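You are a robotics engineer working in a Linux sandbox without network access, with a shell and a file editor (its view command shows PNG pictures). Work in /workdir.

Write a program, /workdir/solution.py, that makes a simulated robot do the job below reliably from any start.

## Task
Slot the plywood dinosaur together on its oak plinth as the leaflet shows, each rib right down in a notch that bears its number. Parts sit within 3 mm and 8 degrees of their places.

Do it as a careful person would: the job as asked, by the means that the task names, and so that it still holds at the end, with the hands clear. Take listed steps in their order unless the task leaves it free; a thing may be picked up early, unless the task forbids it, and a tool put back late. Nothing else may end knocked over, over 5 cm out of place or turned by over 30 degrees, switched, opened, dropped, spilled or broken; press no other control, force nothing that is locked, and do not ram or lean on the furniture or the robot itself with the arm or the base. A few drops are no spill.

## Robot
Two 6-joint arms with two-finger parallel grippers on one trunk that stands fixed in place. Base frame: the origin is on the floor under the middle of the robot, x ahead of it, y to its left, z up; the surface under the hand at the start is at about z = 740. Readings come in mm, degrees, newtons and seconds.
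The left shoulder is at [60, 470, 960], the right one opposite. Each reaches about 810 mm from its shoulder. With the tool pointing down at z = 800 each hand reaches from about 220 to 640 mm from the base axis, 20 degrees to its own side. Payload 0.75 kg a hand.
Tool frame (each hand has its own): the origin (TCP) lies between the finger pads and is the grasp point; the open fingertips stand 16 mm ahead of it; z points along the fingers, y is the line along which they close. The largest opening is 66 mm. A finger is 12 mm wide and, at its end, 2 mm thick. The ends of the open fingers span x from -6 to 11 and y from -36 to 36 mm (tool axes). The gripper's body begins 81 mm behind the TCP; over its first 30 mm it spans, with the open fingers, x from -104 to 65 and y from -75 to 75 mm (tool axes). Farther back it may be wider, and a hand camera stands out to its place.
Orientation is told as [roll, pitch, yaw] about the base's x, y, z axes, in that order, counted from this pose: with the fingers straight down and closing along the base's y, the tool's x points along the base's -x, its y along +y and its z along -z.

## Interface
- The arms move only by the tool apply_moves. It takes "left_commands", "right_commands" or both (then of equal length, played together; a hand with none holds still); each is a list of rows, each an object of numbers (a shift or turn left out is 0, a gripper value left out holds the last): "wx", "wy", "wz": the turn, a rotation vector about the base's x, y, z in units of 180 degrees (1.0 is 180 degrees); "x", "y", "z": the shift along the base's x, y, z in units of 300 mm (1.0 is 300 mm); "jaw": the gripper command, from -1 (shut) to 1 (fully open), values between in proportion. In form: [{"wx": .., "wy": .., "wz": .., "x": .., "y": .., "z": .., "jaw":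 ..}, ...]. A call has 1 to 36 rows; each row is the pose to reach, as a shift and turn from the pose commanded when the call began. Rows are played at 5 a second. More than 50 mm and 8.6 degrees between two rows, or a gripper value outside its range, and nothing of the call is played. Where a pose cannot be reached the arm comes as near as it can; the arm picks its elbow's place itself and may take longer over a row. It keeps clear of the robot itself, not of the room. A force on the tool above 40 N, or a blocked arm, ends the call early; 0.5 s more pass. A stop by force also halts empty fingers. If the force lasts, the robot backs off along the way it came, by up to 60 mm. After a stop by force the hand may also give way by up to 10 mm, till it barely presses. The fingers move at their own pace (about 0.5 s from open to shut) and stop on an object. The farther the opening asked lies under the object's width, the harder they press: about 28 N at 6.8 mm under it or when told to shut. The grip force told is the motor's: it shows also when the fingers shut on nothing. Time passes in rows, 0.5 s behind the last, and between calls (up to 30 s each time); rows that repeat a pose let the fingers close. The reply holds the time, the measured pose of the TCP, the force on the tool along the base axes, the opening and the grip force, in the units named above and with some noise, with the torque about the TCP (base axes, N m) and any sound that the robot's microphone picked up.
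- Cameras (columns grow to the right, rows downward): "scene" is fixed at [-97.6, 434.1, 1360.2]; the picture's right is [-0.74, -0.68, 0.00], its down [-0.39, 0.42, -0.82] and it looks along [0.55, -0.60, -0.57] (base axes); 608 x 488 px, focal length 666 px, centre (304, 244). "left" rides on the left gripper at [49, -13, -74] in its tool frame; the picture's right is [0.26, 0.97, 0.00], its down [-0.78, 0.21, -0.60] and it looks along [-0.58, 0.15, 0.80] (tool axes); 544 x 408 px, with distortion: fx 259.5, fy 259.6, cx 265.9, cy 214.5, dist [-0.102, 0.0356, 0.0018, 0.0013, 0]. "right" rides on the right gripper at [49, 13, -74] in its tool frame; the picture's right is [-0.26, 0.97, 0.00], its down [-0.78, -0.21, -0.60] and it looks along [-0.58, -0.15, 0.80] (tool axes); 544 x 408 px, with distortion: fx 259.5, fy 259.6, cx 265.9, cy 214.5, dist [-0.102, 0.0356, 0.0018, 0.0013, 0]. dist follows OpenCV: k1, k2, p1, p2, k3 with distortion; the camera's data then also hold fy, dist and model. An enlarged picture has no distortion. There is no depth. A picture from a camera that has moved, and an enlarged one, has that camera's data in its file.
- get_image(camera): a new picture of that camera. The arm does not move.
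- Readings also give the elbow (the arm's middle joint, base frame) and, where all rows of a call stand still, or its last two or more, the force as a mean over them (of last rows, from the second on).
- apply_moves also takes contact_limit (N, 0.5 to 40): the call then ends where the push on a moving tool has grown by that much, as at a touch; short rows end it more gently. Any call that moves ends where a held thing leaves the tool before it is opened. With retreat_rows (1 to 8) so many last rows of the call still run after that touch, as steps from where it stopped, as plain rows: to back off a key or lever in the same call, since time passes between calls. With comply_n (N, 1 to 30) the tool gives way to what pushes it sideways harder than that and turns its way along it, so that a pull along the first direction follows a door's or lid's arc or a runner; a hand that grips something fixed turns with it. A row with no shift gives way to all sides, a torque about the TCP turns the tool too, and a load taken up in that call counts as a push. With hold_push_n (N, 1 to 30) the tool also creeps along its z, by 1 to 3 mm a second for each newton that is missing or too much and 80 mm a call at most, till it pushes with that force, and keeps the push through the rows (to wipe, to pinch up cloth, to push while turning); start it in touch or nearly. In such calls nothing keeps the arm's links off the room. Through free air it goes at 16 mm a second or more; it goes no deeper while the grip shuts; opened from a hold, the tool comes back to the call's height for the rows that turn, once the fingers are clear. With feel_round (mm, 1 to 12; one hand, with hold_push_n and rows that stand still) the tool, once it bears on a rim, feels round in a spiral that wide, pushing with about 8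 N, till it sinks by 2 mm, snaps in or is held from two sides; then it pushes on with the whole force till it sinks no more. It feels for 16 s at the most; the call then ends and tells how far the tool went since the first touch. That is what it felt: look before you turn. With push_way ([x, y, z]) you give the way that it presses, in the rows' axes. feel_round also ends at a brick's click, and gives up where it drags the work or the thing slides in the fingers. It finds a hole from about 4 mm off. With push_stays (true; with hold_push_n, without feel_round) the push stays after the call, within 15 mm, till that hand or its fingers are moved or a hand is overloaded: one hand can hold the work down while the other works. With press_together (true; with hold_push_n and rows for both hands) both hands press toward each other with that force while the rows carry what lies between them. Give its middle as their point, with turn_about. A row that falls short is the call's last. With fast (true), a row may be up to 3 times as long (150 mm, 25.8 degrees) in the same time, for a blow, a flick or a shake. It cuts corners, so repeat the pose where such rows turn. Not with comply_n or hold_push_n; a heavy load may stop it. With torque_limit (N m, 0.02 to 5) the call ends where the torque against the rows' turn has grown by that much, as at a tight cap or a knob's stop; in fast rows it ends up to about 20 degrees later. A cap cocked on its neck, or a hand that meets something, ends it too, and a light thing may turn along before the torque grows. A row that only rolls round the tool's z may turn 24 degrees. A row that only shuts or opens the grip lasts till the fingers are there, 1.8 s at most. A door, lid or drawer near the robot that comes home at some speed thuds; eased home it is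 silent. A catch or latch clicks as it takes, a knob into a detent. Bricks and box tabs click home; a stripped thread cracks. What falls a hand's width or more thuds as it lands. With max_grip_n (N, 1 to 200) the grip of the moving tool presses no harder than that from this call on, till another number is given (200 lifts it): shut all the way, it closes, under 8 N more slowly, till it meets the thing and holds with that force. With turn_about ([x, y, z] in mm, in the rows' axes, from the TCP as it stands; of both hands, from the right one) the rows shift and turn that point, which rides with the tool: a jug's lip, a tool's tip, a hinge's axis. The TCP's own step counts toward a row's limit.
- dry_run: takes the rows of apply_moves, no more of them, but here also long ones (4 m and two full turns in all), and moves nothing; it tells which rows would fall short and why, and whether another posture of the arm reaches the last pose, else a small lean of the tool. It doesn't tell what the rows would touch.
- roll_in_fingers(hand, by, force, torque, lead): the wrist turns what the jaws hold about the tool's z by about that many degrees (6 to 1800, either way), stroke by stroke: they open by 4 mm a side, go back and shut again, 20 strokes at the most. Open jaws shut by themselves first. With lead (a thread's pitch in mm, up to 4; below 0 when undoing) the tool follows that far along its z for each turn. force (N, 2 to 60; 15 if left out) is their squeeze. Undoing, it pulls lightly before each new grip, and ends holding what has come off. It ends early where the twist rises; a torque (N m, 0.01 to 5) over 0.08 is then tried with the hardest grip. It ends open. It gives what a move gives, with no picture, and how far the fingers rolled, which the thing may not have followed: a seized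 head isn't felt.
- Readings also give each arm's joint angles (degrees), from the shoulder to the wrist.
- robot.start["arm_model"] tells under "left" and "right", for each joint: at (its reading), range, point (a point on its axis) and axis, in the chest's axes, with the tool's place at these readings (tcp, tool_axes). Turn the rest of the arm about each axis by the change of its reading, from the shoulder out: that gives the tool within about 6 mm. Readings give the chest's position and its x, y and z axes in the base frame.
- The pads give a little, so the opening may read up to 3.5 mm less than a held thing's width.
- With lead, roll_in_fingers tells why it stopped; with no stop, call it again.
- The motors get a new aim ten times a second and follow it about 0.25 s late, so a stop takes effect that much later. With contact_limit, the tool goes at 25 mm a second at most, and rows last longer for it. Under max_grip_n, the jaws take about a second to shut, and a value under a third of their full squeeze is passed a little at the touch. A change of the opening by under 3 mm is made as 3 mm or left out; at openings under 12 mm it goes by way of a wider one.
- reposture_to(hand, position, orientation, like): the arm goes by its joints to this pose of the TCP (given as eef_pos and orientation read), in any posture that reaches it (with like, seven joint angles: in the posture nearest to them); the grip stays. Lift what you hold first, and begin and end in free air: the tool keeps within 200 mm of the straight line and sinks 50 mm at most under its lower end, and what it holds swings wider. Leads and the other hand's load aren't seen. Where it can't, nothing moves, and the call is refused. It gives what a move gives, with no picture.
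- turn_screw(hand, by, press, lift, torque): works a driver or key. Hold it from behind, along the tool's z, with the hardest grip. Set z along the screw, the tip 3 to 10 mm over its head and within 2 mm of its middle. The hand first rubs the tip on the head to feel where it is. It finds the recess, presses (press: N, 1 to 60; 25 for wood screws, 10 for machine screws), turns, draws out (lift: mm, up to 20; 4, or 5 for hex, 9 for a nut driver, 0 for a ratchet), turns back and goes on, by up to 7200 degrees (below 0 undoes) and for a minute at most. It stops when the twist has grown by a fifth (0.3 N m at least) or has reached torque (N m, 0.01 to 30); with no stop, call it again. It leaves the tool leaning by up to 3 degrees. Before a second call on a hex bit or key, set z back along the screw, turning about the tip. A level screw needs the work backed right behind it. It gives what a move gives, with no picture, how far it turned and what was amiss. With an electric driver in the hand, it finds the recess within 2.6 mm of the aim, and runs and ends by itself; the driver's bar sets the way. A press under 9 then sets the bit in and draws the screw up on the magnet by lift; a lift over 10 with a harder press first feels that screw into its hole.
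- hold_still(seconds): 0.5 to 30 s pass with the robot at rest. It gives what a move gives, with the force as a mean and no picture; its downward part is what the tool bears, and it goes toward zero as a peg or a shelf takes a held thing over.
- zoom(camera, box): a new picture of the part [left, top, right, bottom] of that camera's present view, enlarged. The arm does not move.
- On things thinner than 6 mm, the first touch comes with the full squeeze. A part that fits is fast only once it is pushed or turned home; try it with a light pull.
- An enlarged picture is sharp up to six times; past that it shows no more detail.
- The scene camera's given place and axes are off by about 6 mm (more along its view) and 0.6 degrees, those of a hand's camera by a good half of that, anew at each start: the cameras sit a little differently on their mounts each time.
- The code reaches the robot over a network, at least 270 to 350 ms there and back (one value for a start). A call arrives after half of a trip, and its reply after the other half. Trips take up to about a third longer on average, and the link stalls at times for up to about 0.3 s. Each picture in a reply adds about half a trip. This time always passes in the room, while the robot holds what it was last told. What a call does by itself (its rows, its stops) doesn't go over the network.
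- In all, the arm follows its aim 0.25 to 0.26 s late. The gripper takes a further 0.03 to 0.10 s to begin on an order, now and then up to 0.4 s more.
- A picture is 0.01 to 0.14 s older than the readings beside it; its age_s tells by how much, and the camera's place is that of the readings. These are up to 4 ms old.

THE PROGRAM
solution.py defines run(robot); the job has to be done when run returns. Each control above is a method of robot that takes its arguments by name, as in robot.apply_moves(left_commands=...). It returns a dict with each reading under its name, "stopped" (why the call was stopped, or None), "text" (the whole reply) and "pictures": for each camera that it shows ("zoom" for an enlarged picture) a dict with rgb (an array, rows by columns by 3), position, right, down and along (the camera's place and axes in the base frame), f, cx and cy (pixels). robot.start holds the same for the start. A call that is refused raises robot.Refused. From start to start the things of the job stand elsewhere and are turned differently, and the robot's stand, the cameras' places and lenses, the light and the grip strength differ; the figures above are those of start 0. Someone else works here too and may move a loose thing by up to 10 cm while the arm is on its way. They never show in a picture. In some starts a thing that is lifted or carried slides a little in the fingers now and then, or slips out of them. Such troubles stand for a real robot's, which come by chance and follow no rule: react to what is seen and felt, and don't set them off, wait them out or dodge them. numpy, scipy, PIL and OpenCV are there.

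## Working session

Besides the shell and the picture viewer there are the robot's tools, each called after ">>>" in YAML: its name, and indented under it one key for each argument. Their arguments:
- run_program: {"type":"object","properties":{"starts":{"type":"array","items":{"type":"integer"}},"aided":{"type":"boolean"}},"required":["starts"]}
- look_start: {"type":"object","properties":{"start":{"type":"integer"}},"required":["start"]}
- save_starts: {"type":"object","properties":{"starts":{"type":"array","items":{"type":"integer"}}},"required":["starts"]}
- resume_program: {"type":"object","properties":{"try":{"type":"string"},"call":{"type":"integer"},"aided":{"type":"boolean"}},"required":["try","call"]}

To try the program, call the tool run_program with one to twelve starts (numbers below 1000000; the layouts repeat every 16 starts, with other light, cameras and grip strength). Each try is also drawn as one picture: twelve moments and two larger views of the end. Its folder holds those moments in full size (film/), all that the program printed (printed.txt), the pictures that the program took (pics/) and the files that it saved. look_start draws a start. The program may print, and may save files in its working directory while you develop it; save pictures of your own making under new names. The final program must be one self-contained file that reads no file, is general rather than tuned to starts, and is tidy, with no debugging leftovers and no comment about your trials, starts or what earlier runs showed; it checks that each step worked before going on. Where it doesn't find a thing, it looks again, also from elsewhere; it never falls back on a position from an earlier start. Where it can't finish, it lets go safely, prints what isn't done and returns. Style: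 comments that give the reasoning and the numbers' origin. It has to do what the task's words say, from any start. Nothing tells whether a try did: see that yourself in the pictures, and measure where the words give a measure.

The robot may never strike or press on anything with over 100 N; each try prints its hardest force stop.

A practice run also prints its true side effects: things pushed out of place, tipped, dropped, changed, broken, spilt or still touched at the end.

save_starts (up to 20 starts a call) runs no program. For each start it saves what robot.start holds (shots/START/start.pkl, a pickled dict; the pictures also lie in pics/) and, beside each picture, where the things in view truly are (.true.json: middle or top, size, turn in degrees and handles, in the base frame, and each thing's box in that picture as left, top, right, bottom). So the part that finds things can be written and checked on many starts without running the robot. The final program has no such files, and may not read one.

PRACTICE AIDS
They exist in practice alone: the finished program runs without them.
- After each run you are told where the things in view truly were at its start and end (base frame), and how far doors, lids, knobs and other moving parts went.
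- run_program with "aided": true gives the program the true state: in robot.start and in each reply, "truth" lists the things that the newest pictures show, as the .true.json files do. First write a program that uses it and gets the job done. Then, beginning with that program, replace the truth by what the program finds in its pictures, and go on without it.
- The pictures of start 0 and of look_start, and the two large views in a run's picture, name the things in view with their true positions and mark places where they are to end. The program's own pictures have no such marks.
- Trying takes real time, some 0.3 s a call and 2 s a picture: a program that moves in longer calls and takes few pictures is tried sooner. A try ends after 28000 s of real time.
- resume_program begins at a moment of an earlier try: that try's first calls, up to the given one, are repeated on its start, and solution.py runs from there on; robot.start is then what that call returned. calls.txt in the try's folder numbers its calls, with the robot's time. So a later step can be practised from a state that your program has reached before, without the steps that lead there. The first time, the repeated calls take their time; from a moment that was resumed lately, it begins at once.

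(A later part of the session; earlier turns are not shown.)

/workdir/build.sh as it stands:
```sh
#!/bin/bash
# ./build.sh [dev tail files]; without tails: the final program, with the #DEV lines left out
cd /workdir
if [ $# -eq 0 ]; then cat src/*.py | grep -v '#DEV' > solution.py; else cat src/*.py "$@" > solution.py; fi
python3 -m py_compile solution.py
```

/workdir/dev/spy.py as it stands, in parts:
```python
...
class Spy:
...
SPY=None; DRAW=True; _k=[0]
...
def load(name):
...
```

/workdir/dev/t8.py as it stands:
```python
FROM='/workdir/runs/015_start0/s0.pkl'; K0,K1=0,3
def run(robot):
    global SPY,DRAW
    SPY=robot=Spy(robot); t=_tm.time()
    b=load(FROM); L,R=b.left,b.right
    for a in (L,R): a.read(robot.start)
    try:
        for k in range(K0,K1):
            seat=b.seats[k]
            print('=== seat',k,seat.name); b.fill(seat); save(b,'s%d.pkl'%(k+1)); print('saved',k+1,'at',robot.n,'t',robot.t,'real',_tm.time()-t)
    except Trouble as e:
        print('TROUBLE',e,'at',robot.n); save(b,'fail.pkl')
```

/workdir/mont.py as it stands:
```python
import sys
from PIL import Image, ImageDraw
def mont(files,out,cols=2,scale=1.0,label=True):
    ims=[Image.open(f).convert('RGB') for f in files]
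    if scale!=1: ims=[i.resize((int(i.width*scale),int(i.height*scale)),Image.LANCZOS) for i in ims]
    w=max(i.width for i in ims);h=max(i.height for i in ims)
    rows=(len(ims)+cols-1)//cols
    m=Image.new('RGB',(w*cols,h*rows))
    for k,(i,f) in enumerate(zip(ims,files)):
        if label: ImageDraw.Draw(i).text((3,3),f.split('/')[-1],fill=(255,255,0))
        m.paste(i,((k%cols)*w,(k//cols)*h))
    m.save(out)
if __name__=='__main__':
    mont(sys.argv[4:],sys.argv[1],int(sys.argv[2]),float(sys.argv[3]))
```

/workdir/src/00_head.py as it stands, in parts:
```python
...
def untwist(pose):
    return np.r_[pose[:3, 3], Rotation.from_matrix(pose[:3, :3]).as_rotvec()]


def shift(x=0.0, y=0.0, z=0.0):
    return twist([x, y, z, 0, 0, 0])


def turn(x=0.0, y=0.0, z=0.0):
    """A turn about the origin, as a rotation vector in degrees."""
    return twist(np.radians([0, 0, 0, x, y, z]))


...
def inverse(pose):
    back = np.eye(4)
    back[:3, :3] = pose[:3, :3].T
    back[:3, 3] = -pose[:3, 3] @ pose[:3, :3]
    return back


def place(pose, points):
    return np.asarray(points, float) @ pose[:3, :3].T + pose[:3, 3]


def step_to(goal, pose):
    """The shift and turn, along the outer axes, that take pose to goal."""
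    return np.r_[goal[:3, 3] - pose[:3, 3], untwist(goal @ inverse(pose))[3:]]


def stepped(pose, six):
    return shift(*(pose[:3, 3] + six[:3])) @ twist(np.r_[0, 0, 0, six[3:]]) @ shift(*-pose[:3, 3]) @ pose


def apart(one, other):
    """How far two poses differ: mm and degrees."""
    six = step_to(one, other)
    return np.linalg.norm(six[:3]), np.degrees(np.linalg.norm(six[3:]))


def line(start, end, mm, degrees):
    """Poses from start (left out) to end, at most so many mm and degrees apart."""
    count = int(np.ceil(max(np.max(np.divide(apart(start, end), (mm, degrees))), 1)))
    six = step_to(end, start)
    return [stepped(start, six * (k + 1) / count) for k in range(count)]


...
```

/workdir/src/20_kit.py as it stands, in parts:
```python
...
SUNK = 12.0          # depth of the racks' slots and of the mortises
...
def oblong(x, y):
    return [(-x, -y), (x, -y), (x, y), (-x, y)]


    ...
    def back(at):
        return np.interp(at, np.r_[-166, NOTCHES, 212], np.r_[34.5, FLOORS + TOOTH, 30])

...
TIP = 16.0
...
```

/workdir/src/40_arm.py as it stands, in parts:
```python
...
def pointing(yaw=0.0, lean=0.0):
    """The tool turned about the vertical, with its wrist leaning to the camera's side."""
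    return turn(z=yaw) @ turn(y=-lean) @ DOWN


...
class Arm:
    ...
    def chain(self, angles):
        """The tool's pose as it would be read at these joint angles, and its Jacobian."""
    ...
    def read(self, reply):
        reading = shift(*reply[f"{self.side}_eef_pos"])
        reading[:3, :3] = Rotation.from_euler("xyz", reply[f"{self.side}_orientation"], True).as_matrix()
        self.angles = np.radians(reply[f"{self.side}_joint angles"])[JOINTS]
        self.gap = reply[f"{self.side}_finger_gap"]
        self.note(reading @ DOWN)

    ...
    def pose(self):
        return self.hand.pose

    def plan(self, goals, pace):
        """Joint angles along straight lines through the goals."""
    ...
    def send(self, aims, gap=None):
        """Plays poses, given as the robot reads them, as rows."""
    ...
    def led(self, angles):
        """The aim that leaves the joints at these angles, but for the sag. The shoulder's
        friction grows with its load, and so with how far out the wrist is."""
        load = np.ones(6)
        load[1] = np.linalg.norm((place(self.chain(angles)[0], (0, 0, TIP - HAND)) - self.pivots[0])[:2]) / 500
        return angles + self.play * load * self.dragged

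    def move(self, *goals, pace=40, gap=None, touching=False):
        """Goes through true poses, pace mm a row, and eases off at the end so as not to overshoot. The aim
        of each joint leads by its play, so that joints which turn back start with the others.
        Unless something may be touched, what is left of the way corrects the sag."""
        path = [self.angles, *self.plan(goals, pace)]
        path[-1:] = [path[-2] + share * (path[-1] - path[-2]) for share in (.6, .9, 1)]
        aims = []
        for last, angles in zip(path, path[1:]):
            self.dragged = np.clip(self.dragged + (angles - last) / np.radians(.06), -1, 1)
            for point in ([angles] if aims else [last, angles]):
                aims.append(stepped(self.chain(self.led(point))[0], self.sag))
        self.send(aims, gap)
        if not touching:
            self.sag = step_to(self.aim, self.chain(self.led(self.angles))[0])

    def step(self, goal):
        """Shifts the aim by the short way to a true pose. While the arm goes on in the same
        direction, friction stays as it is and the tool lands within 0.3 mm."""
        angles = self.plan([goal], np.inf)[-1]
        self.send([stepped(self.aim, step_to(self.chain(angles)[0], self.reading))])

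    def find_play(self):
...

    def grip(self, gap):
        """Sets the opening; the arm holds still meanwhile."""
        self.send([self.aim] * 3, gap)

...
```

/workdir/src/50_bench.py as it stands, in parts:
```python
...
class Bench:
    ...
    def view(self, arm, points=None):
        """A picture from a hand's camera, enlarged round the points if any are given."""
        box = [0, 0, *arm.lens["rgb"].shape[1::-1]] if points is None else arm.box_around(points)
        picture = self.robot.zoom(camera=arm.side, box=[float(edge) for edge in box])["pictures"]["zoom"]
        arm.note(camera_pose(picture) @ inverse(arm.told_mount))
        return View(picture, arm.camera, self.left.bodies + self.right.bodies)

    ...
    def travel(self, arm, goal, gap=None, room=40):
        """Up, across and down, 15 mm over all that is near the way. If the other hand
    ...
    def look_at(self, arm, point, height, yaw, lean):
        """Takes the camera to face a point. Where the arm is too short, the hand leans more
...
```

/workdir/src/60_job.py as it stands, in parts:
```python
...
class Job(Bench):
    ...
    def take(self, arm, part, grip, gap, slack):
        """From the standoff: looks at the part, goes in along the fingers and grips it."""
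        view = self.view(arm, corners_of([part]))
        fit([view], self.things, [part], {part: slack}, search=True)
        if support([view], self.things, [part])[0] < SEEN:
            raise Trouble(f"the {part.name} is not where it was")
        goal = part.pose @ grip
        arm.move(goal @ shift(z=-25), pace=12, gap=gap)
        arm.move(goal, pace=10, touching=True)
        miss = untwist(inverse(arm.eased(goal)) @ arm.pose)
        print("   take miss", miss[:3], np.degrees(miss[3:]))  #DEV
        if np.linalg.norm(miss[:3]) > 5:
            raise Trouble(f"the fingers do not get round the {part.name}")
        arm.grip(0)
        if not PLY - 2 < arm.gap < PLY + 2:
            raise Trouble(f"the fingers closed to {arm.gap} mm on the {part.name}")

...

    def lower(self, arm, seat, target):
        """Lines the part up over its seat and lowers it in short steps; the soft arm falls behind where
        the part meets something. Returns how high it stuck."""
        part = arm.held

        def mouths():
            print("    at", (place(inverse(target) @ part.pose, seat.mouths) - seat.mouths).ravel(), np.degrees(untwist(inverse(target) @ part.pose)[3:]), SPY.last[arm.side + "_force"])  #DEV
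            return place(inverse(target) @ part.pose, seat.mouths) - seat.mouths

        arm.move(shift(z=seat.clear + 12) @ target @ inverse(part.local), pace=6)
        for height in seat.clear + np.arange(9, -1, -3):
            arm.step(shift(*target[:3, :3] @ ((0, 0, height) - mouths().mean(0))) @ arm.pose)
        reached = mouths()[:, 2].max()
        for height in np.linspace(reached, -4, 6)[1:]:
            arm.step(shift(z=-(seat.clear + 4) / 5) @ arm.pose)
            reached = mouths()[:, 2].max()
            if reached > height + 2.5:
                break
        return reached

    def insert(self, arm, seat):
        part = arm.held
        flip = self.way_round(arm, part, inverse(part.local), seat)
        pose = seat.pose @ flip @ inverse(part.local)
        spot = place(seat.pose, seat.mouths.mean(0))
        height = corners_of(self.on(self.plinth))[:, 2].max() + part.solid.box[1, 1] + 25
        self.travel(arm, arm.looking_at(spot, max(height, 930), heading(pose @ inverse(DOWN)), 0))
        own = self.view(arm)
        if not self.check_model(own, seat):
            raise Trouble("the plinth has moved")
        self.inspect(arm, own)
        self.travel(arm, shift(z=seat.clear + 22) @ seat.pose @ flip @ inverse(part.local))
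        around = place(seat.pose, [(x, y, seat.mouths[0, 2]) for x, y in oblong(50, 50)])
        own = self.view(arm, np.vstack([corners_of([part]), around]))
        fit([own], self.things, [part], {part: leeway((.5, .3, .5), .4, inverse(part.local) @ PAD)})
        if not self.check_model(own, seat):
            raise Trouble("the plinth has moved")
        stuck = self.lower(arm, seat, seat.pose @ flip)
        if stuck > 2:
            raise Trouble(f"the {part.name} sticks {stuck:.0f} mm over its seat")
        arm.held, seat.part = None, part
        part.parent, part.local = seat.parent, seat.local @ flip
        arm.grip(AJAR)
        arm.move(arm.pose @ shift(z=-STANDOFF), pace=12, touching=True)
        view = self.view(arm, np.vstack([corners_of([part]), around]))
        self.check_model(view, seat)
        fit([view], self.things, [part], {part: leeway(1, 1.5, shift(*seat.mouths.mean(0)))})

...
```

>>> resume_program:
  try: "runs/015_start0"
  call: 49
  aided: true

```text
start 0: the program ran to its end; ended at 175 s after 26 calls; force stops 0; side effects: none; picture: runs/020_start0/film.png
truly, at the start (base frame, mm): oak plinth middle [410.0, -139.0, 751.0], turned 90.0 degrees; leg frame middle [535.0, 155.0, 796.0], turned 0.0 degrees; leg frame middle [535.0, -495.0, 796.0], turned 0.0 degrees; dinosaur backbone middle [515.0, -179.0, 785.0], turned -90.0 degrees; size one rib middle [325.0, 155.0, 778.0], turned 0.0 degrees; size two rib middle [295.0, -495.0, 783.0], turned 0.0 degrees; size three rib middle [415.0, 155.0, 787.0], turned 0.0 degrees; size four rib middle [385.0, -495.0, 792.0], turned 0.0 degrees; size five rib middle [385.0, 155.0, 796.0], turned 0.0 degrees; size six rib middle [505.0, -495.0, 801.0],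 turned 0.0 degrees; size seven rib middle [475.0, 155.0, 805.0], turned 0.0 degrees; size seven rib middle [445.0, -495.0, 805.0], turned 0.0 degrees; size six rib middle [505.0, 155.0, 801.0], turned 0.0 degrees; size five rib middle [475.0, -495.0, 796.0], turned 0.0 degrees; size four rib middle [445.0, 155.0, 792.0], turned 0.0 degrees; size three rib middle [415.0, -495.0, 787.0], turned 0.0 degrees
truly, at the end (base frame, mm): oak plinth middle [410.0, -139.0, 751.0], turned 90.0 degrees; leg frame middle [535.0, 155.0, 796.0], turned 0.0 degrees; leg frame middle [535.0, -495.0, 796.0], turned 0.0 degrees; dinosaur backbone middle [515.0, -179.0, 785.0], turned -90.0 degrees; size one rib middle [325.0, 155.0, 778.0], turned 0.0 degrees; size two rib middle [295.0, -495.0, 783.0], turned 0.0 degrees; size three rib middle [415.0, 155.0, 787.0], turned 0.0 degrees; size four rib middle [385.0, -495.0, 792.0], turned 0.0 degrees; size five rib middle [385.0, 155.0, 796.0], turned 0.0 degrees; size six rib middle [505.0, -495.0, 801.0], turned 0.0 degrees; size seven rib middle [475.0, 155.0, 805.0], turned 0.0 degrees; size seven rib middle [445.0, -495.0, 805.0], turned 0.0 degrees; size six rib middle [505.0, 155.0, 801.0], turned 0.0 degrees; size five rib middle [475.0, -495.0, 796.0], turned 0.0 degrees; size four rib middle [445.0, 155.0, 792.0], turned 0.0 degrees; size three rib middle [415.0, -495.0, 787.0], turned 0.0 degrees
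00  0.00  0.00] [ 0.00  0.00  0.00] | got [-0.30 -0.40 -0.70] [-0.09 -0.02 -0.03] | q [-0.04  0.02  0.18 -0.11 -0.05  0.06]
same aim [ 0.00  0.00  0.00] [ 0.00  0.00  0.00] | got [-0.40 -0.60 -1.10] [-0.12  0.07 -0.03] | q [-0.04  0.02  0.18 -0.11 -0.15  0.06] | zoom [-0.10  0.09  0.03]
same aim [ 0.00  0.00  0.00] [ 0.00  0.00  0.00] | got [-0.50 -0.70 -1.50] [-0.12  0.07 -0.03] | q [-0.04  0.02  0.28 -0.11 -0.15  0.06] | zoom [-0.10  0.11  0.01]
down aim [ 0.00  0.00 -3.00] [ 0.00  0.00  0.00] | got [ 0.50 -0.10 -3.10] [ 0.00  0.00  0.00] | q [-0.04  0.22  0.28 -0.11 -0.55  0.06]
down aim [ 0.00  0.00 -6.00] [ 0.00  0.00  0.00] | got [ 0.00 -0.20 -6.20] [ 0.12 -0.07  0.13] | q [-0.04  0.32  0.78 -0.11 -1.25  0.06] | zoom [ 0.09 -0.02  0.12]
down aim [ 0.00  0.00 -9.00] [ 0.00  0.00  0.00] | got [ 0.20  0.10 -8.50] [ 0.12 -0.07  0.13] | q [-0.04  0.52  0.98 -0.11 -1.55  0.06]
down aim [ 0.00  0.00 -12.00] [ 0.00  0.00  0.00] | got [-0.50 -0.40 -11.80] [ 0.09  0.02  0.13] | q [-0.04  0.62  1.48 -0.11 -2.15  0.16] | zoom [ 0.05  0.06  0.14]
down aim [ 0.00  0.00 -15.00] [ 0.00  0.00  0.00] | got [ 0.40 -0.60 -15.00] [ 0.09  0.02  0.13] | q [-0.14  0.92  1.78 -0.21 -2.75  0.16]
down aim [ 0.00  0.00 -18.00] [ 0.00  0.00  0.00] | got [ 0.40 -0.80 -17.70] [ 0.12 -0.07  0.13] | q [-0.14  1.12  2.08 -0.31 -3.35  0.36] | zoom [ 0.07  0.02  0.18]
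down aim [ 0.00  0.00 -21.00] [ 0.00  0.00  0.00] | got [ 1.00 -0.60 -21.20] [ 0.09  0.02  0.13] | q [-0.24  1.52  2.28 -0.31 -3.85  0.46]
down aim [ 0.00  0.00 -24.00] [ 0.00  0.00  0.00] | got [ 1.20 -0.40 -23.40] [ 0.00 -0.00  0.10] | q [-0.24  1.72  2.38 -0.41 -4.15  0.46] | zoom [ 0.05  0.05  0.18]
tiny aim [ 0.00  0.00 -24.50] [ 0.00  0.00  0.00] | got [ 0.80 -1.00 -25.00] [-0.02  0.10  0.10] | q [-0.24  1.72  2.68 -0.41 -4.35  0.56]
tiny aim [ 0.00  0.00 -25.00] [ 0.00  0.00  0.00] | got [ 0.10 -1.80 -26.40] [-0.02  0.10  0.00] | q [-0.24  1.82  2.88 -0.51 -4.55  0.76]
tiny aim [ 0.00  0.00 -25.50] [ 0.00  0.00  0.00] | got [ 0.00 -1.70 -27.30] [-0.14  0.17 -0.03] | q [-0.24  1.82  2.98 -0.51 -4.55  0.76]
tiny aim [ 0.00  0.00 -26.00] [ 0.00  0.00  0.00] | got [ 0.20 -1.50 -27.50] [-0.02  0.10  0.00] | q [-0.24  1.82  2.98 -0.51 -4.65  0.76]
tiny aim [ 0.00  0.00 -26.50] [ 0.00  0.00  0.00] | got [ 0.10 -1.60 -27.70] [-0.14  0.17 -0.03] | q [-0.24  1.92  2.98 -0.51 -4.65  0.76]
tiny aim [ 0.00  0.00 -27.00] [ 0.00  0.00  0.00] | got [ 0.20 -1.60 -28.00] [-0.02  0.10  0.00] | q [-0.24  1.92  3.08 -0.51 -4.85  0.76]
```

```bash
cd /workdir; python3 - <<'E'
p='src/40_arm.py'; s=open(p).read()
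a=s.index('    def step(self'); b=s.index('    def grip(self')
s=s[:a]+'''    def step(self, way):
        """Shifts the aim by a few mm. While the arm goes on in the same direction, friction
        stays as it is and the tool follows within 0.5 mm, unless it meets something."""
        before, angles = self.angles, self.plan([shift(*way) @ self.pose], np.inf)[-1]
        self.send([stepped(self.aim, step_to(self.chain(angles)[0], self.reading))])
        self.dragged = np.clip(self.dragged + (angles - before) / (self.play + 1e-3), -1, 1)

    def find_play(self):
        """Turns all joints forth and back in free air, and sees how far they lag."""
        start, lags = self.angles, []
        for way in (-1, 1, -1):
            angles = start + way * np.radians([1, 2.5, -2.5, 1.5, 1.5, 1.5])
            self.send(line(self.aim, self.chain(angles)[0], 5, 2))
            lags.append(angles - self.angles)
        self.play, self.dragged = np.ones(6), np.ones(6)
        self.play = np.abs(lags[2] - lags[1]) / 2 / (self.led(start) - start)
        # Part of the lag fades at rest, most of all in the light joints. And too little lead
        # only leaves a joint short, while too much makes it turn back once more.
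        self.play *= (.7, .9, .45, .6, .3, .5)
        self.dragged = np.sign(angles - start)
        self.sag = step_to(self.aim, self.chain(self.led(self.angles))[0])

'''+s[b:]
open(p,'w').write(s)
p='src/60_job.py'; s=open(p).read()
a=s.index('    def lower(self'); b=s.index('    def insert(self')
s=s[:a]+'''    def lower(self, arm, seat, target):
        """Lines the part up over its seat and lowers it in short steps. Returns how high it stuck."""
        part, axes = arm.held, target[:3, :3]

        def off():
            return (place(inverse(target) @ part.pose, seat.mouths) - seat.mouths).mean(0)

        def step(way):
            arm.step(axes @ way)
            print("    at", off(), np.degrees(untwist(inverse(target) @ part.pose)[3:]), SPY.last[arm.side + "_force"])  #DEV

        def sink():
            """The arm is soft, about 2 N a mm: where it falls 3 mm behind, the part has met something."""
            aimed = off()[2]
            while .6 < off()[2] < aimed + 3:
                down = np.clip(off()[2], 1.5, 3.5)
                aimed -= down
                step((0, 0, -down))

        # A mortise has no chamfer and only 0.3 mm to spare a side. So a leg lands a little short of
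        # it, leaning forward, and is slid on till its leading edge dips in.
        mortised = seat.parent is self.plinth and part is not self.backbone
        short, lean = (1.5, 1.5) if mortised else (0, 0)
        arm.move(target @ shift(0, -short, seat.clear + 15) @ turn(x=-lean) @ inverse(part.local), pace=6)
        for _ in range(12):
            if off()[2] < seat.clear + 2:
                break
            step(-.7 * (off() + (0, short, 0)) * (1, 1, 0) - (0, 0, 3))
        sink()
        if mortised and off()[2] > SUNK - 3:
            top, start, slid = off()[2], off()[1], 0
            while slid < 9 and off()[1] < 2.5 and off()[2] > top - 1.5:
                slid += 1
                step((0, 1, 0))
            if off()[2] < top - 1.5:
                step((0, min(off()[1] - start - slid + 1, 0), -1))
                sink()
        return off()[2]

'''+s[b:]
s=s.replace('''        if np.linalg.norm(miss[:3]) > 5:''','''        if np.linalg.norm(miss[:3]) > 6:''')
open(p,'w').write(s)
p='dev/t8.py'; s=open(p).read()
s=s.replace("    try:\n","    if K0==0:\n        for a in (L,R): a.play*=(.7,.9,.45,.6,.3,.5); print(np.degrees(a.play))\n    try:\n")
open(p,'w').write(s)
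E
./build.sh dev/spy.py dev/t8.py
```

```text
(no output)
```

>>> resume_program:
  try: "runs/015_start0"
  call: 49
  aided: true

```text
start 0: the program ran to its end; ended at 216 s after 37 calls; force stops 0; side effects: wd legs0 is still touched; picture: runs/021_start0/film.png
truly, at the start (base frame, mm): oak plinth middle [410.0, -139.0, 751.0], turned 90.0 degrees; leg frame middle [535.0, 155.0, 796.0], turned 0.0 degrees; leg frame middle [535.0, -495.0, 796.0], turned 0.0 degrees; dinosaur backbone middle [515.0, -179.0, 785.0], turned -90.0 degrees; size one rib middle [325.0, 155.0, 778.0], turned 0.0 degrees; size two rib middle [295.0, -495.0, 783.0], turned 0.0 degrees; size three rib middle [415.0, 155.0, 787.0], turned 0.0 degrees; size four rib middle [385.0, -495.0, 792.0], turned 0.0 degrees; size five rib middle [385.0, 155.0, 796.0], turned 0.0 degrees; size six rib middle [505.0, -495.0, 801.0], turned 0.0 degrees; size seven rib middle [475.0, 155.0, 805.0], turned 0.0 degrees; size seven rib middle [445.0, -495.0, 805.0], turned 0.0 degrees; size six rib middle [505.0, 155.0, 801.0], turned 0.0 degrees; size five rib middle [475.0, -495.0, 796.0], turned 0.0 degrees; size four rib middle [445.0, 155.0, 792.0], turned 0.0 degrees; size three rib middle [415.0, -495.0, 787.0], turned 0.0 degrees
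truly, at the end (base frame, mm): oak plinth middle [410.0, -139.0, 751.0], turned 90.0 degrees; leg frame middle [410.0, -76.0, 808.0], turned 90.0 degrees; leg frame middle [535.0, -495.0, 796.0], turned 0.0 degrees; dinosaur backbone middle [515.0, -179.0, 785.0], turned -90.0 degrees; size one rib middle [325.0, 155.0, 778.0], turned 0.0 degrees; size two rib middle [295.0, -495.0, 783.0], turned 0.0 degrees; size three rib middle [415.0, 155.0, 787.0], turned 0.0 degrees; size four rib middle [385.0, -495.0, 792.0], turned 0.0 degrees; size five rib middle [385.0, 155.0, 796.0], turned 0.0 degrees; size six rib middle [505.0, -495.0, 801.0], turned 0.0 degrees; size seven rib middle [475.0, 155.0, 805.0], turned 0.0 degrees; size seven rib middle [445.0, -495.0, 805.0], turned 0.0 degrees; size six rib middle [505.0, 155.0, 801.0], turned 0.0 degrees; size five rib middle [475.0, -495.0, 796.0], turned 0.0 degrees; size four rib middle [445.0, 155.0, 792.0], turned 0.0 degrees; size three rib middle [415.0, -495.0, 787.0], turned 0.0 degrees
[0.15 1.09 0.2  0.03 0.05 0.17]
[0.09 1.34 0.37 0.1  0.15 0.1 ]
=== seat 0 leg frame
  fit1@51 S | leg frame d=[-0.  -0.   0.1] [0.1 0.  0.1] sup 0.89/102 0.1s
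   take miss [ 0.86  0.37 -0.51] [-0.    0.11 -0.15]
  fit2@59 S | leg frame d=[-0.7  1.7  0.2] [ 0.1 -0.3 -0.2] sup 0.99/109 0.1s
   take miss [ 1.04 -0.22 -1.63] [ 0.01  0.41 -0.19]
  fit3@66 | plinth d=[ 0.2  0.3 -0.2] [-0.  0. -0.] sup 0.84/166 0.1s
  fit4@68 S | leg frame d=[-0.  -0.   0.1] [ 0.   0.2 -0. ] sup 0.91/145 0.1s
  fit5@68 | leg frame d=[-0.6 -0.3 -0.1] [-0.1 -0.  -0.5] |  d=[ 0.2  0.5 -0. ] [-0.1  0.   0. ] sup 0.92/216 0.86/78 0.2s
  fit6@71 | leg frame d=[ 0.1  0.5 -0. ] [ 0.2 -0.   0.1] sup 0.66/74 0.1s
  fit7@71 | plinth d=[ 0.1 -0.3  0.1] [-0.  0.  0.] sup 0.78/185 0.1s
    at [-0.91 -0.21 28.11] [-1.5   0.22 -0.1 ] [7.3, 6.6, 0.2]
    at [-1.47 -0.79 27.31] [-1.6   0.31 -0.09] [7.2, 6.6, 1.3]
    at [-0.73 -0.53 24.81] [-1.6   0.41 -0.08] [5.9, 7.2, 0.2]
    at [-0.84 -2.44 24.83] [-1.91  0.61  0.02] [5.9, 6.4, 0.4]
    at [ 0.83 -2.05 20.42] [-2.01  0.5  -0.06] [5.5, 5.8, -0.3]
    at [ 0.47 -2.63 20.03] [-2.11  0.6  -0.06] [5.0, 6.0, 0.0]
    at [-0.55 -3.38 19.44] [-2.31  0.8  -0.05] [4.7, 5.0, 0.3]
    at [ 1.03 -1.06 13.72] [-2.22  0.69  0.06] [4.8, 6.0, -0.3]
    at [ 0.38 -1.7  13.43] [-2.42  0.79  0.07] [4.5, 4.0, -0.9]
    at [ 0.28 -0.9  13.23] [-2.42  0.78  0.07] [3.8, 5.7, -1.0]
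    at [ 0.94  0.16 11.21] [-2.32  0.68  0.07] [5.2, 6.3, 1.8]
    at [ 0.64  0.19 10.92] [-2.42  0.68 -0.02] [5.5, 6.7, 0.5]
    at [-0.18  0.13  9.53] [-2.62  0.88 -0.01] [4.1, 5.3, 0.7]
    at [-0.63 -0.45  8.83] [-2.72  0.98 -0.01] [2.7, 3.7, 0.6]
TROUBLE the leg frame sticks 9 mm over its seat at 86
```

```bash
cd /workdir; python3 - <<'E'
p='src/40_arm.py'; s=open(p).read()
a=s.index('    def move(self'); b=s.index('    def find_play(self')
s=s[:a]+'''    def follow(self, path, learn, gap=None):
        """Goes through joint angles, and eases off at the end so as not to overshoot. The aim of each
        joint leads by its play, so that joints which turn back start with the others.
        The share learn of what is then left of the way corrects the sag."""
        path = [self.angles, *path]
        path[-1:] = [path[-2] + share * (path[-1] - path[-2]) for share in (.6, .9, 1)]
        aims = []
        for last, angles in zip(path, path[1:]):
            self.dragged = np.clip(self.dragged + (angles - last) / np.radians(.06), -1, 1)
            for point in ([angles] if aims else [last, angles]):
                aims.append(stepped(self.chain(self.led(point))[0], self.sag))
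        self.send(aims, gap)
        self.sag = self.sag + learn * (step_to(self.aim, self.chain(self.led(self.angles))[0]) - self.sag)

    def move(self, *goals, pace=40, gap=None, learn=1):
        """Goes through true poses, pace mm a row. A move that may touch something must not learn."""
        self.follow(self.plan(goals, pace), learn, gap)

    def step(self, goal, point=(0, 0, TIP), learn=.5):
        """A move of a few mm that brings a point, given in the tool's frame, to its place within 1 mm.
        The shoulder has most play, so the hand rather leans a little than has it turn back."""
        change = self.plan([goal], np.inf)[-1] - self.angles
        if -np.radians(.6) < change[1] * np.sign(self.dragged[1]) < 0:
            slopes = self.chain(self.angles)[1]
            slopes = np.vstack([slopes[:3] + np.cross(slopes[3:].T, self.pose[:3, :3] @ point).T, 20 * slopes[3:]])
            others = np.linalg.lstsq(slopes * (1, 0, 1, 1, 1, 1), slopes[:, 1], rcond=None)[0]
            change += change[1] * (others - (0, 1, 0, 0, 0, 0))
        self.follow([self.angles + change], learn)

'''+s[b:]
open(p,'w').write(s)
p='src/60_job.py'; s=open(p).read()
s=s.replace('touching=True','learn=0')
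open(p,'w').write(s)
E
cat > dev/t9.py <<'E'
FROM='/workdir/runs/015_start0/s0.pkl'
def run(robot):
    global SPY,DRAW
    SPY=robot=Spy(robot); t=_tm.time()
    b=load(FROM); L,R=b.left,b.right
    for a in (L,R): a.read(robot.start); a.play*=(.7,.9,.45,.6,.3,.5)
    rng=np.random.default_rng(1)
    goals=[(shift(410,-75,845)@pointing(0,0)),(shift(400,-200,880)@pointing(15,20)),(shift(350,-330,900)@pointing(-20,20)),(shift(380,-350,850)@pointing(0,35))]
    out=[]
    for learn in (.4,.8):
        for g,goal in enumerate(goals):
            b.travel(R,shift(*(rng.normal(size=3)*20+(-20,-20,110)))@goal)
            R.move(shift(z=48)@goal); errs=[]; pt=(0,0,60)
            for h in (40,36,32,28,24,20,16,12,8,4,0):
                G=shift(z=h)@goal; R.step(G,pt,1 if h==40 else learn); errs.append(np.r_[place(R.pose,pt)-place(G,pt),apart(R.pose,G)[1],R.dragged[1]])
            e=np.array(errs); print(learn,g)
            for n,v in zip('xyzad',e.T): print(' ',n,' '.join('%4.1f'%x for x in v))
E
./build.sh dev/spy.py dev/t9.py
```

```text
(no output)
```

>>> resume_program:
  try: "runs/015_start0"
  call: 49
  aided: true

```text
start 0: the program ran to its end; ended at 339 s after 105 calls; force stops 0; side effects: none; picture: runs/022_start0/film.png
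truly, at the start (base frame, mm): oak plinth middle [410.0, -139.0, 751.0], turned 90.0 degrees; leg frame middle [535.0, 155.0, 796.0], turned 0.0 degrees; leg frame middle [535.0, -495.0, 796.0], turned 0.0 degrees; dinosaur backbone middle [515.0, -179.0, 785.0], turned -90.0 degrees; size one rib middle [325.0, 155.0, 778.0], turned 0.0 degrees; size two rib middle [295.0, -495.0, 783.0], turned 0.0 degrees; size three rib middle [415.0, 155.0, 787.0], turned 0.0 degrees; size four rib middle [385.0, -495.0, 792.0], turned 0.0 degrees; size five rib middle [385.0, 155.0, 796.0], turned 0.0 degrees; size six rib middle [505.0, -495.0, 801.0], turned 0.0 degrees; size seven rib middle [475.0, 155.0, 805.0], turned 0.0 degrees; size seven rib middle [445.0, -495.0, 805.0], turned 0.0 degrees; size six rib middle [505.0, 155.0, 801.0], turned 0.0 degrees; size five rib middle [475.0, -495.0, 796.0], turned 0.0 degrees; size four rib middle [445.0, 155.0, 792.0], turned 0.0 degrees; size three rib middle [415.0, -495.0, 787.0], turned 0.0 degrees
truly, at the end (base frame, mm): oak plinth middle [410.0, -139.0, 751.0], turned 90.0 degrees; leg frame middle [535.0, 155.0, 796.0], turned 0.0 degrees; leg frame middle [535.0, -495.0, 796.0], turned 0.0 degrees; dinosaur backbone middle [515.0, -179.0, 785.0], turned -90.0 degrees; size one rib middle [325.0, 155.0, 778.0], turned 0.0 degrees; size two rib middle [295.0, -495.0, 783.0], turned 0.0 degrees; size three rib middle [415.0, 155.0, 787.0], turned 0.0 degrees; size four rib middle [385.0, -495.0, 792.0], turned 0.0 degrees; size five rib middle [385.0, 155.0, 796.0], turned 0.0 degrees; size six rib middle [505.0, -495.0, 801.0], turned 0.0 degrees; size seven rib middle [475.0, 155.0, 805.0], turned 0.0 degrees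; size seven rib middle [445.0, -495.0, 805.0], turned 0.0 degrees; size six rib middle [505.0, 155.0, 801.0], turned 0.0 degrees; size five rib middle [475.0, -495.0, 796.0], turned 0.0 degrees; size four rib middle [445.0, 155.0, 792.0], turned 0.0 degrees; size three rib middle [415.0, -495.0, 787.0], turned 0.0 degrees
0.4 0
  x -0.5 -1.2 -0.3 -0.1 -0.2 -0.3 -0.4  0.7 -0.3 -0.2 -0.4
  y -0.1 -0.9 -0.4 -0.2 -0.5 -0.2 -0.5 -1.8  0.1  0.2 -0.0
  z  1.5 -2.4 -0.2  0.4  0.9 -0.3  0.4 -1.3 -0.1 -0.5  1.4
  a  0.2  0.2  0.1  0.1  0.1  0.2  0.2  0.4  0.2  0.2  0.1
  d  1.0  1.0  1.0  1.0  1.0  1.0  1.0  1.0  1.0  1.0  1.0
0.4 1
  x  1.1 -0.7 -1.4 -1.2 -0.3  1.0  0.4 -0.2 -0.1 -0.6 -0.7
  y -1.0  0.7  0.6 -0.3 -2.3 -0.1  0.1  0.6  0.8 -0.1 -0.4
  z  0.1 -0.6 -1.5 -1.2 -1.9  1.4  0.7  0.6 -0.0 -0.3 -0.5
  a  0.4  0.3  0.3  0.3  0.5  0.1  0.3  0.2  0.1  0.2  0.1
  d  1.0  1.0  1.0  1.0  1.0  1.0  1.0  1.0  1.0  1.0  1.0
0.4 2
  x -0.3 -0.7 -1.5 -0.1  0.6 -0.6 -0.7  0.4 -0.5 -0.2  0.4
  y -0.2  0.2  0.5 -0.4  1.0  0.1  0.5 -0.8 -1.0 -0.4  0.3
  z -0.8  0.1  0.1 -0.5 -0.2 -0.4 -0.2 -0.1 -0.5  0.8 -0.0
  a  0.3  0.3  0.4  0.3  0.2  0.3  0.3  0.3  0.2  0.1  0.2
  d  1.0  1.0  1.0  1.0  1.0  1.0  1.0  1.0  1.0  1.0  1.0
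0.4 3
  x -0.2  0.3  0.2 -0.3 -0.9 -0.2  0.2 -0.7 -0.1 -0.8  0.8
  y  0.6  0.2 -0.3 -0.3  0.4  0.7  0.3  0.8 -0.5 -1.4  0.2
  z  0.3 -0.1 -0.5 -0.3 -0.4  0.5 -0.1  0.1  1.0 -0.7  0.3
  a  0.2  0.4  0.2  0.2  0.3  0.4  0.3  0.2  0.4  0.4  0.4
  d  1.0  1.0  1.0  1.0  1.0  1.0  1.0  1.0  1.0  1.0  1.0
0.8 0
  x -0.7  1.1 -0.3 -0.6  0.2 -0.5  0.5 -0.0 -0.5 -0.0 -0.9
  y -0.2  1.3 -0.5 -0.8 -0.3  1.0 -1.4  0.6  0.1 -1.8 -0.1
  z  0.1  0.1 -1.3 -0.2  1.1  0.7 -0.3  1.0  0.3 -1.1 -1.1
  a  0.3  0.3  0.2  0.1  0.2  0.5  0.2  0.3  0.2  0.4  0.3
  d  1.0  1.0  1.0  1.0  1.0  1.0  1.0  1.0  1.0  1.0  1.0
0.8 1
  x -0.6 -0.8 -0.4  0.0  0.6 -0.5  0.5 -0.2 -1.0  2.2 -1.6
  y -0.4  1.0  0.5 -0.5 -0.4  0.7 -0.5 -1.7  1.5 -1.2  0.6
  z  0.5  0.9  0.1  0.2  0.4 -1.0  0.7 -0.5  0.9 -1.1 -1.0
  a  0.2  0.3  0.4  0.3  0.4  0.2  0.3  0.5  0.2  0.5  0.2
  d  1.0  1.0  1.0  1.0  1.0  1.0  1.0  1.0  1.0  1.0  1.0
0.8 2
  x  0.9  0.6  0.2 -0.6  0.2  0.4 -0.1 -0.8 -0.3  0.5 -0.2
  y  0.7 -1.2  0.2 -0.1  0.7 -0.7 -0.0 -0.3  0.4 -0.8 -0.2
  z  0.9 -0.2  0.1 -0.3  0.5 -0.1 -1.0  0.7  0.2 -0.4 -1.3
  a  0.3  0.5  0.2  0.4  0.3  0.3  0.3  0.1  0.2  0.3  0.2
  d  1.0  1.0  1.0  1.0  1.0  1.0  1.0  1.0  1.0  1.0  1.0
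0.8 3
  x  0.9 -1.2 -0.7  0.6  0.1  0.3  0.2 -2.1  1.0  1.4 -0.6
  y -0.4 -0.7  0.1 -0.3  0.6  1.2 -1.0  0.5  0.1  0.2 -1.3
  z  0.3 -1.1 -0.2  0.0  0.2  0.0  0.4 -2.1  1.3  1.4 -0.6
  a  0.3  0.3  0.2  0.2  0.5  0.1  0.2  0.4  0.2  0.3  0.3
  d  1.0  1.0  1.0  1.0  1.0  1.0  1.0  1.0  1.0  1.0  1.0
```

```bash
cd /workdir; cat > dev/t9.py <<'E'
FROM='/workdir/runs/015_start0/s0.pkl'
def run(robot):
    global SPY,DRAW
    SPY=robot=Spy(robot); t=_tm.time()
    b=load(FROM); L,R=b.left,b.right
    for a in (L,R): a.read(robot.start); a.play*=(.7,.9,.45,.6,.3,.5)
    rng=np.random.default_rng(1)
    goals=[(shift(410,-75,845)@pointing(0,0)),(shift(400,-200,880)@pointing(15,20)),(shift(350,-330,900)@pointing(-20,20)),(shift(380,-350,850)@pointing(0,35))]
    pt=(0,0,60)
    def cart(G,last,gain,rows):
        e=place(R.pose,pt)-place(last,pt); d=G[:3,3]-last[:3,3]-gain*e
        R.send([shift(*d*s)@R.aim for s in rows])
    V={'open leads':lambda G,l:R.step(G,pt,0),'cart0':lambda G,l:cart(G,l,0,[1]),'cart.3':lambda G,l:cart(G,l,.3,[1]),'cart.6':lambda G,l:cart(G,l,.6,[1]),'cart.3 slow':lambda G,l:cart(G,l,.3,[.25,.5,.75,1]),'cart.3 hold':lambda G,l:cart(G,l,.3,[1,1,1])}
    for name,f in V.items():
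        s=name.ljust(12); E=[]
        for g,goal in enumerate(goals):
            b.travel(R,shift(*(rng.normal(size=3)*20+(-20,-20,110)))@goal)
            R.move(shift(z=52)@goal); last=shift(z=40)@goal; R.move(last); errs=[]
            for h in (36,32,28,24,20,16,12,8,4,0):
                G=shift(z=h)@goal; f(G,last); last=G; errs.append(np.r_[place(R.pose,pt)-place(G,pt),apart(R.pose,G)[1]])
            e=np.array(errs)[3:]; E.append(e); s+=' | m%s s%s'%(e.mean(0)[:3].round(1),e.std(0)[:3].round(1))
        E=np.vstack(E); print(s,'\n    rms',np.sqrt((E**2).mean(0)),'max',np.abs(E).max(0))
E
./build.sh dev/spy.py dev/t9.py
```

```text
(no output)
```

>>> resume_program:
  try: "runs/015_start0"
  call: 49
  aided: true

```text
start 0: the program ran to its end; ended at 630 s after 313 calls; force stops 0; side effects: none; picture: runs/023_start0/film.png
truly, at the start (base frame, mm): oak plinth middle [410.0, -139.0, 751.0], turned 90.0 degrees; leg frame middle [535.0, 155.0, 796.0], turned 0.0 degrees; leg frame middle [535.0, -495.0, 796.0], turned 0.0 degrees; dinosaur backbone middle [515.0, -179.0, 785.0], turned -90.0 degrees; size one rib middle [325.0, 155.0, 778.0], turned 0.0 degrees; size two rib middle [295.0, -495.0, 783.0], turned 0.0 degrees; size three rib middle [415.0, 155.0, 787.0], turned 0.0 degrees; size four rib middle [385.0, -495.0, 792.0], turned 0.0 degrees; size five rib middle [385.0, 155.0, 796.0], turned 0.0 degrees; size six rib middle [505.0, -495.0, 801.0], turned 0.0 degrees; size seven rib middle [475.0, 155.0, 805.0], turned 0.0 degrees; size seven rib middle [445.0, -495.0, 805.0], turned 0.0 degrees; size six rib middle [505.0, 155.0, 801.0], turned 0.0 degrees; size five rib middle [475.0, -495.0, 796.0],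 turned 0.0 degrees; size four rib middle [445.0, 155.0, 792.0], turned 0.0 degrees; size three rib middle [415.0, -495.0, 787.0], turned 0.0 degrees
truly, at the end (base frame, mm): oak plinth middle [410.0, -139.0, 751.0], turned 90.0 degrees; leg frame middle [535.0, 155.0, 796.0], turned 0.0 degrees; leg frame middle [535.0, -495.0, 796.0], turned 0.0 degrees; dinosaur backbone middle [515.0, -179.0, 785.0], turned -90.0 degrees; size one rib middle [325.0, 155.0, 778.0], turned 0.0 degrees; size two rib middle [295.0, -495.0, 783.0], turned 0.0 degrees; size three rib middle [415.0, 155.0, 787.0], turned 0.0 degrees; size four rib middle [385.0, -495.0, 792.0], turned 0.0 degrees; size five rib middle [385.0, 155.0, 796.0], turned 0.0 degrees; size six rib middle [505.0, -495.0, 801.0], turned 0.0 degrees; size seven rib middle [475.0, 155.0, 805.0], turned 0.0 degrees; size seven rib middle [445.0, -495.0, 805.0], turned 0.0 degrees; size six rib middle [505.0, 155.0, 801.0], turned 0.0 degrees; size five rib middle [475.0, -495.0, 796.0], turned 0.0 degrees; size four rib middle [445.0, 155.0, 792.0], turned 0.0 degrees; size three rib middle [415.0, -495.0, 787.0], turned 0.0 degrees
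open leads   | m[-0.2 -0.7  0.2] s[0.4 0.4 0.5] | m[-0.8 -0.5 -0.9] s[0.3 0.4 0.3] | m[-0.9  0.5  0.1] s[0.5 0.3 0.5] | m[-1.4  0.5 -0.5] s[0.2 0.7 0.5] 
    rms [1.   0.75 0.7  0.36] max [1.67 1.71 1.45 0.59]
cart0        | m[1.5 1.4 1.3] s[0.2 0.3 0.4] | m[-0.4  0.6  1.8] s[0.3 0.3 0.2] | m[ 1.  -0.6  0.4] s[0.3 0.2 0.3] | m[ 1.5  0.3 -0.5] s[0.4 0.3 0.3] 
    rms [1.21 0.88 1.21 0.32] max [1.94 1.76 2.22 0.49]
cart.3       | m[ 0.5 -0.2  0.1] s[0.2 0.3 0.3] | m[ 0.6 -0.1  0.2] s[0.5 0.4 0.3] | m[0.  0.2 0.2] s[0.3 0.3 0.2] | m[ 0.2  1.1 -0. ] s[0.2 0.7 0.4] 
    rms [0.5  0.71 0.36 0.33] max [1.15 2.09 0.82 0.66]
cart.6       | m[-0.3  0.4  0. ] s[0.4 0.3 0.5] | m[ 0.2  0.3 -0. ] s[0.3 0.4 0.5] | m[ 0.2 -0.2  0.1] s[0.4 0.2 0.2] | m[ 0.2  0.3 -0.1] s[0.6 0.8 0.5] 
    rms [0.46 0.57 0.45 0.41] max [1.16 1.83 0.98 0.67]
cart.3 slow  | m[ 0.3 -0.5  0.2] s[0.4 0.3 0.7] | m[ 0.3 -0.4 -0. ] s[0.3 0.5 0.2] | m[-0.2  0.5 -0.3] s[0.5 0.4 0.4] | m[ 0.2  0.3 -0.2] s[0.4 0.6 0.5] 
    rms [0.45 0.6  0.55 0.36] max [1.03 1.12 1.04 0.64]
cart.3 hold  | m[-0.1  0.   0.3] s[0.3 0.4 0.2] | m[-0.4  0.6 -0.1] s[0.3 0.2 0.5] | m[0.  0.4 0. ] s[0.3 0.3 0.4] | m[ 0.4  0.3 -0.3] s[0.4 0.6 0.3] 
    rms [0.42 0.56 0.42 0.39] max [1.07 1.08 0.97 0.61]
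```

```bash
cd /workdir; python3 - <<'E'
p='src/40_arm.py'; s=open(p).read()
a=s.index('    def follow(self'); b=s.index('    def find_play(self')
s=s[:a]+'''    def move(self, *goals, pace=40, gap=None, touching=False):
        """Goes through true poses, pace mm a row, and eases off at the end so as not to overshoot. The aim
        of each joint leads by its play, so that joints which turn back start with the others.
        Unless something may be touched, what is left of the way corrects the sag."""
        path = [self.angles, *self.plan(goals, pace)]
        path[-1:] = [path[-2] + share * (path[-1] - path[-2]) for share in (.6, .9, 1)]
        aims = []
        for last, angles in zip(path, path[1:]):
            self.dragged = np.clip(self.dragged + (angles - last) / np.radians(.06), -1, 1)
            for point in ([angles] if aims else [last, angles]):
                aims.append(stepped(self.chain(self.led(point))[0], self.sag))
        self.send(aims, gap)
        if not touching:
            self.sag = step_to(self.aim, self.chain(self.led(self.angles))[0])

    def step(self, way):
        """Shifts the aim by a few mm. While the arm goes on in the same direction, friction
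        stays as it is and the tool follows within 0.5 mm, unless it meets something."""
        self.send([shift(*way) @ self.aim] * 2)

'''+s[b:]
open(p,'w').write(s)
p='src/60_job.py'; s=open(p).read()
s=s.replace('learn=0','touching=True')
a=s.index('        arm.move(target @ shift(0, -short'); b=s.index('        sink()\n        if mortised')
s=s[:a]+'''        height, late = seat.clear + 14, True
        arm.move(target @ shift(0, -short, height + 10) @ turn(x=-lean) @ inverse(part.local), pace=10)
        while height > seat.clear:
            if late:
                arm.move(target @ shift(0, -short, height) @ turn(x=-lean) @ inverse(part.local), pace=6)
            step(.4 * ((0, -short, height) - off()) - (0, 0, 3.5))
            height -= 3.5
            late = off()[2] > height + 2.5
'''+s[b:]
s=s.replace("shift(z=seat.clear + 22) @ seat.pose","shift(z=seat.clear + 32) @ seat.pose")
open(p,'w').write(s)
E
./build.sh dev/spy.py dev/t8.py
```

```text
(no output)
```

>>> resume_program:
  try: "runs/015_start0"
  call: 49
  aided: true

```text
start 0: the program ran to its end; ended at 215 s after 34 calls; force stops 0; side effects: wd legs0 is still touched; wd legs0 does not stay where it was left; picture: runs/024_start0/film.png
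truly, at the start (base frame, mm): oak plinth middle [410.0, -139.0, 751.0], turned 90.0 degrees; leg frame middle [535.0, 155.0, 796.0], turned 0.0 degrees; leg frame middle [535.0, -495.0, 796.0], turned 0.0 degrees; dinosaur backbone middle [515.0, -179.0, 785.0], turned -90.0 degrees; size one rib middle [325.0, 155.0, 778.0], turned 0.0 degrees; size two rib middle [295.0, -495.0, 783.0], turned 0.0 degrees; size three rib middle [415.0, 155.0, 787.0], turned 0.0 degrees; size four rib middle [385.0, -495.0, 792.0], turned 0.0 degrees; size five rib middle [385.0, 155.0, 796.0], turned 0.0 degrees; size six rib middle [505.0, -495.0, 801.0], turned 0.0 degrees; size seven rib middle [475.0, 155.0, 805.0], turned 0.0 degrees; size seven rib middle [445.0, -495.0, 805.0], turned 0.0 degrees; size six rib middle [505.0, 155.0, 801.0], turned 0.0 degrees; size five rib middle [475.0, -495.0, 796.0], turned 0.0 degrees; size four rib middle [445.0, 155.0, 792.0], turned 0.0 degrees; size three rib middle [415.0, -495.0, 787.0], turned 0.0 degrees
truly, at the end (base frame, mm): oak plinth middle [410.0, -139.0, 751.0], turned 90.0 degrees; leg frame middle [411.0, -73.0, 810.0], turned 90.0 degrees; leg frame middle [535.0, -495.0, 796.0], turned 0.0 degrees; dinosaur backbone middle [515.0, -179.0, 785.0], turned -90.0 degrees; size one rib middle [325.0, 155.0, 778.0], turned 0.0 degrees; size two rib middle [295.0, -495.0, 783.0], turned 0.0 degrees; size three rib middle [415.0, 155.0, 787.0], turned 0.0 degrees; size four rib middle [385.0, -495.0, 792.0], turned 0.0 degrees; size five rib middle [385.0, 155.0, 796.0], turned 0.0 degrees; size six rib middle [505.0, -495.0, 801.0], turned 0.0 degrees; size seven rib middle [475.0, 155.0, 805.0], turned 0.0 degrees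; size seven rib middle [445.0, -495.0, 805.0], turned 0.0 degrees; size six rib middle [505.0, 155.0, 801.0], turned 0.0 degrees; size five rib middle [475.0, -495.0, 796.0], turned 0.0 degrees; size four rib middle [445.0, 155.0, 792.0], turned 0.0 degrees; size three rib middle [415.0, -495.0, 787.0], turned 0.0 degrees
[0.15 1.09 0.2  0.03 0.05 0.17]
[0.09 1.34 0.37 0.1  0.15 0.1 ]
=== seat 0 leg frame
  fit1@51 S | leg frame d=[-0.1 -0.   0.1] [0.1 0.  0.1] sup 0.93/103 0.1s
   take miss [0.66 0.57 0.57] [-0.12  0.33  0.03]
  fit2@59 S | leg frame d=[-0.6  1.6  0. ] [ 0.1 -0.3 -0.2] sup 0.98/108 0.1s
   take miss [ 0.05 -0.19 -0.82] [ 0.26 -0.04 -0.09]
  fit3@66 | plinth d=[ 0.1  0.3 -0.1] [ 0.  0. -0.] sup 0.82/165 0.1s
  fit4@68 S | leg frame d=[-0.2  0.7  0. ] [ 0.2  0.1 -0. ] sup 0.90/144 0.1s
  fit5@68 | leg frame d=[-0.4 -0.  -0.1] [ 0.3  0.  -0.4] |  d=[ 0.1  0.3 -0.2] [-0.  0.  0.] sup 0.89/216 0.86/71 0.1s
  fit6@71 | leg frame d=[ 0.1  0.6 -0. ] [ 0.3 -0.1  0.1] sup 0.78/72 0.1s
  fit7@71 | plinth d=[0.4 0.  0.1] [-0.  0. -0.] sup 0.80/200 0.0s
    at [ 2.52  1.26 21.28] [-1.34 -0.59  0.2 ] [-0.6, -1.8, 0.9]
    at [ 2.99  1.31 17.97] [-1.24 -0.69  0.21] [-3.5, -4.1, 0.9]
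    at [ 2.46  0.77 15.36] [-1.14 -0.79  0.21] [-6.0, -6.5, -0.5]
    at [ 1.45 -0.74 11.35] [-1.14 -0.89  0.21] [-4.3, -5.7, 0.1]
    at [ 0.15 -1.13 11.35] [-1.25 -0.59  0.11] [-2.0, -3.9, 2.3]
    at [-0.81 -1.4  11.05] [-1.35 -0.49  0.12] [-0.3, -0.8, 4.1]
    at [-0.81 -1.11 10.05] [-1.35 -0.49  0.02] [1.0, 1.1, 3.8]
    at [-0.6  -1.11  9.75] [-1.35 -0.49  0.12] [0.8, 2.7, 4.5]
    at [-0.5  -1.01  9.55] [-1.35 -0.49  0.12] [-3.0, -2.2, 4.1]
    at [-0.69 -1.77  9.65] [-1.45 -0.49  0.12] [-0.8, -1.6, 8.7]
TROUBLE the leg frame sticks 10 mm over its seat at 83
```

```bash
cd /workdir; cat > dev/t11.py <<'E'
FROM='/workdir/runs/024_start0/fail.pkl'
def run(robot):
    global SPY,DRAW
    SPY=robot=Spy(robot); t=_tm.time()
    b=load(FROM); L,R=b.left,b.right
    for a in (L,R): a.read(robot.start)
    seat=b.seats[0]; part=R.held
    def pics(n):
        for k,x in enumerate((-29,29)):
            for arm in (R,L):
                v=b.view(arm,place(seat.pose,[(x+a,c,12+z) for a,c in oblong(12,6) for z in (-2,10)]))
                cv2.imwrite('p%d_%d%s.png'%(n,k,arm.side),np.uint8(v.rgb)[...,::-1])
    b.look_at(L,place(seat.pose,(0,0,12)),850,-70,60)
    pics(0)
    for k in range(7):
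        R.step((0,0,-2)); print((place(inverse(seat.pose)@part.pose,seat.mouths)).mean(0),SPY.last['right_force'])
    pics(1)
E
./build.sh dev/spy.py dev/t11.py
```

```text
(no output)
```

>>> resume_program:
  try: "runs/024_start0"
  call: 83
  aided: true

```text
start 0: the program ran to its end; ended at 232 s after 16 calls; force stops 0; side effects: wd legs0 is still touched; picture: runs/025_start0/film.png
truly, at the start (base frame, mm): oak plinth middle [410.0, -139.0, 751.0], turned 90.0 degrees; leg frame middle [535.0, 155.0, 796.0], turned 0.0 degrees; leg frame middle [535.0, -495.0, 796.0], turned 0.0 degrees; dinosaur backbone middle [515.0, -179.0, 785.0], turned -90.0 degrees; size one rib middle [325.0, 155.0, 778.0], turned 0.0 degrees; size two rib middle [295.0, -495.0, 783.0], turned 0.0 degrees; size three rib middle [415.0, 155.0, 787.0], turned 0.0 degrees; size four rib middle [385.0, -495.0, 792.0], turned 0.0 degrees; size five rib middle [385.0, 155.0, 796.0], turned 0.0 degrees; size six rib middle [505.0, -495.0, 801.0], turned 0.0 degrees; size seven rib middle [475.0, 155.0, 805.0], turned 0.0 degrees; size seven rib middle [445.0, -495.0, 805.0], turned 0.0 degrees; size six rib middle [505.0, 155.0, 801.0], turned 0.0 degrees; size five rib middle [475.0, -495.0, 796.0], turned 0.0 degrees; size four rib middle [445.0, 155.0, 792.0], turned 0.0 degrees; size three rib middle [415.0, -495.0, 787.0], turned 0.0 degrees
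truly, at the end (base frame, mm): oak plinth middle [411.0, -139.0, 751.0], turned 90.0 degrees; leg frame middle [411.0, -73.0, 800.0], turned 90.0 degrees; leg frame middle [535.0, -495.0, 796.0], turned 0.0 degrees; dinosaur backbone middle [515.0, -179.0, 785.0], turned -90.0 degrees; size one rib middle [325.0, 155.0, 778.0], turned 0.0 degrees; size two rib middle [295.0, -495.0, 783.0], turned 0.0 degrees; size four rib middle [385.0, -495.0, 792.0], turned 0.0 degrees; size six rib middle [505.0, -495.0, 801.0], turned 0.0 degrees; size seven rib middle [475.0, 155.0, 805.0], turned 0.0 degrees; size seven rib middle [445.0, -495.0, 805.0], turned 0.0 degrees; size six rib middle [505.0, 155.0, 801.0], turned 0.0 degrees; size five rib middle [475.0, -495.0, 796.0], turned 0.0 degrees; size four rib middle [445.0, 155.0, 792.0], turned 0.0 degrees; size three rib middle [415.0, -495.0, 787.0], turned 0.0 degrees; size two rib middle [355.0, 155.0, 783.0], turned 0.0 degrees; size one rib middle [355.0, -495.0, 778.0], turned 0.0 degrees
[0.79 1.24 5.34] [-1.9, -1.9, 3.5]
[0.98 1.55 3.43] [-1.6, -0.4, 3.8]
[1.34 1.45 1.43] [0.3, 0.1, 3.1]
[1.4  1.37 0.43] [0.5, -0.7, 8.7]
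[1.29 2.03 0.33] [-1.5, 0.0, 11.0]
[ 1.35  3.01 -0.06] [-3.0, -1.4, 11.8]
[ 1.24  3.48 -0.16] [-3.6, -3.0, 11.6]
```

```bash
cd /workdir/runs/025_start0; python3 ../../mont.py ../../pics/m.png 4 0.55 p0_0right.png p0_1right.png p0_0left.png p0_1left.png p1_0right.png p1_1right.png p1_0left.png p1_1left.png
```

```text
(no output)
```

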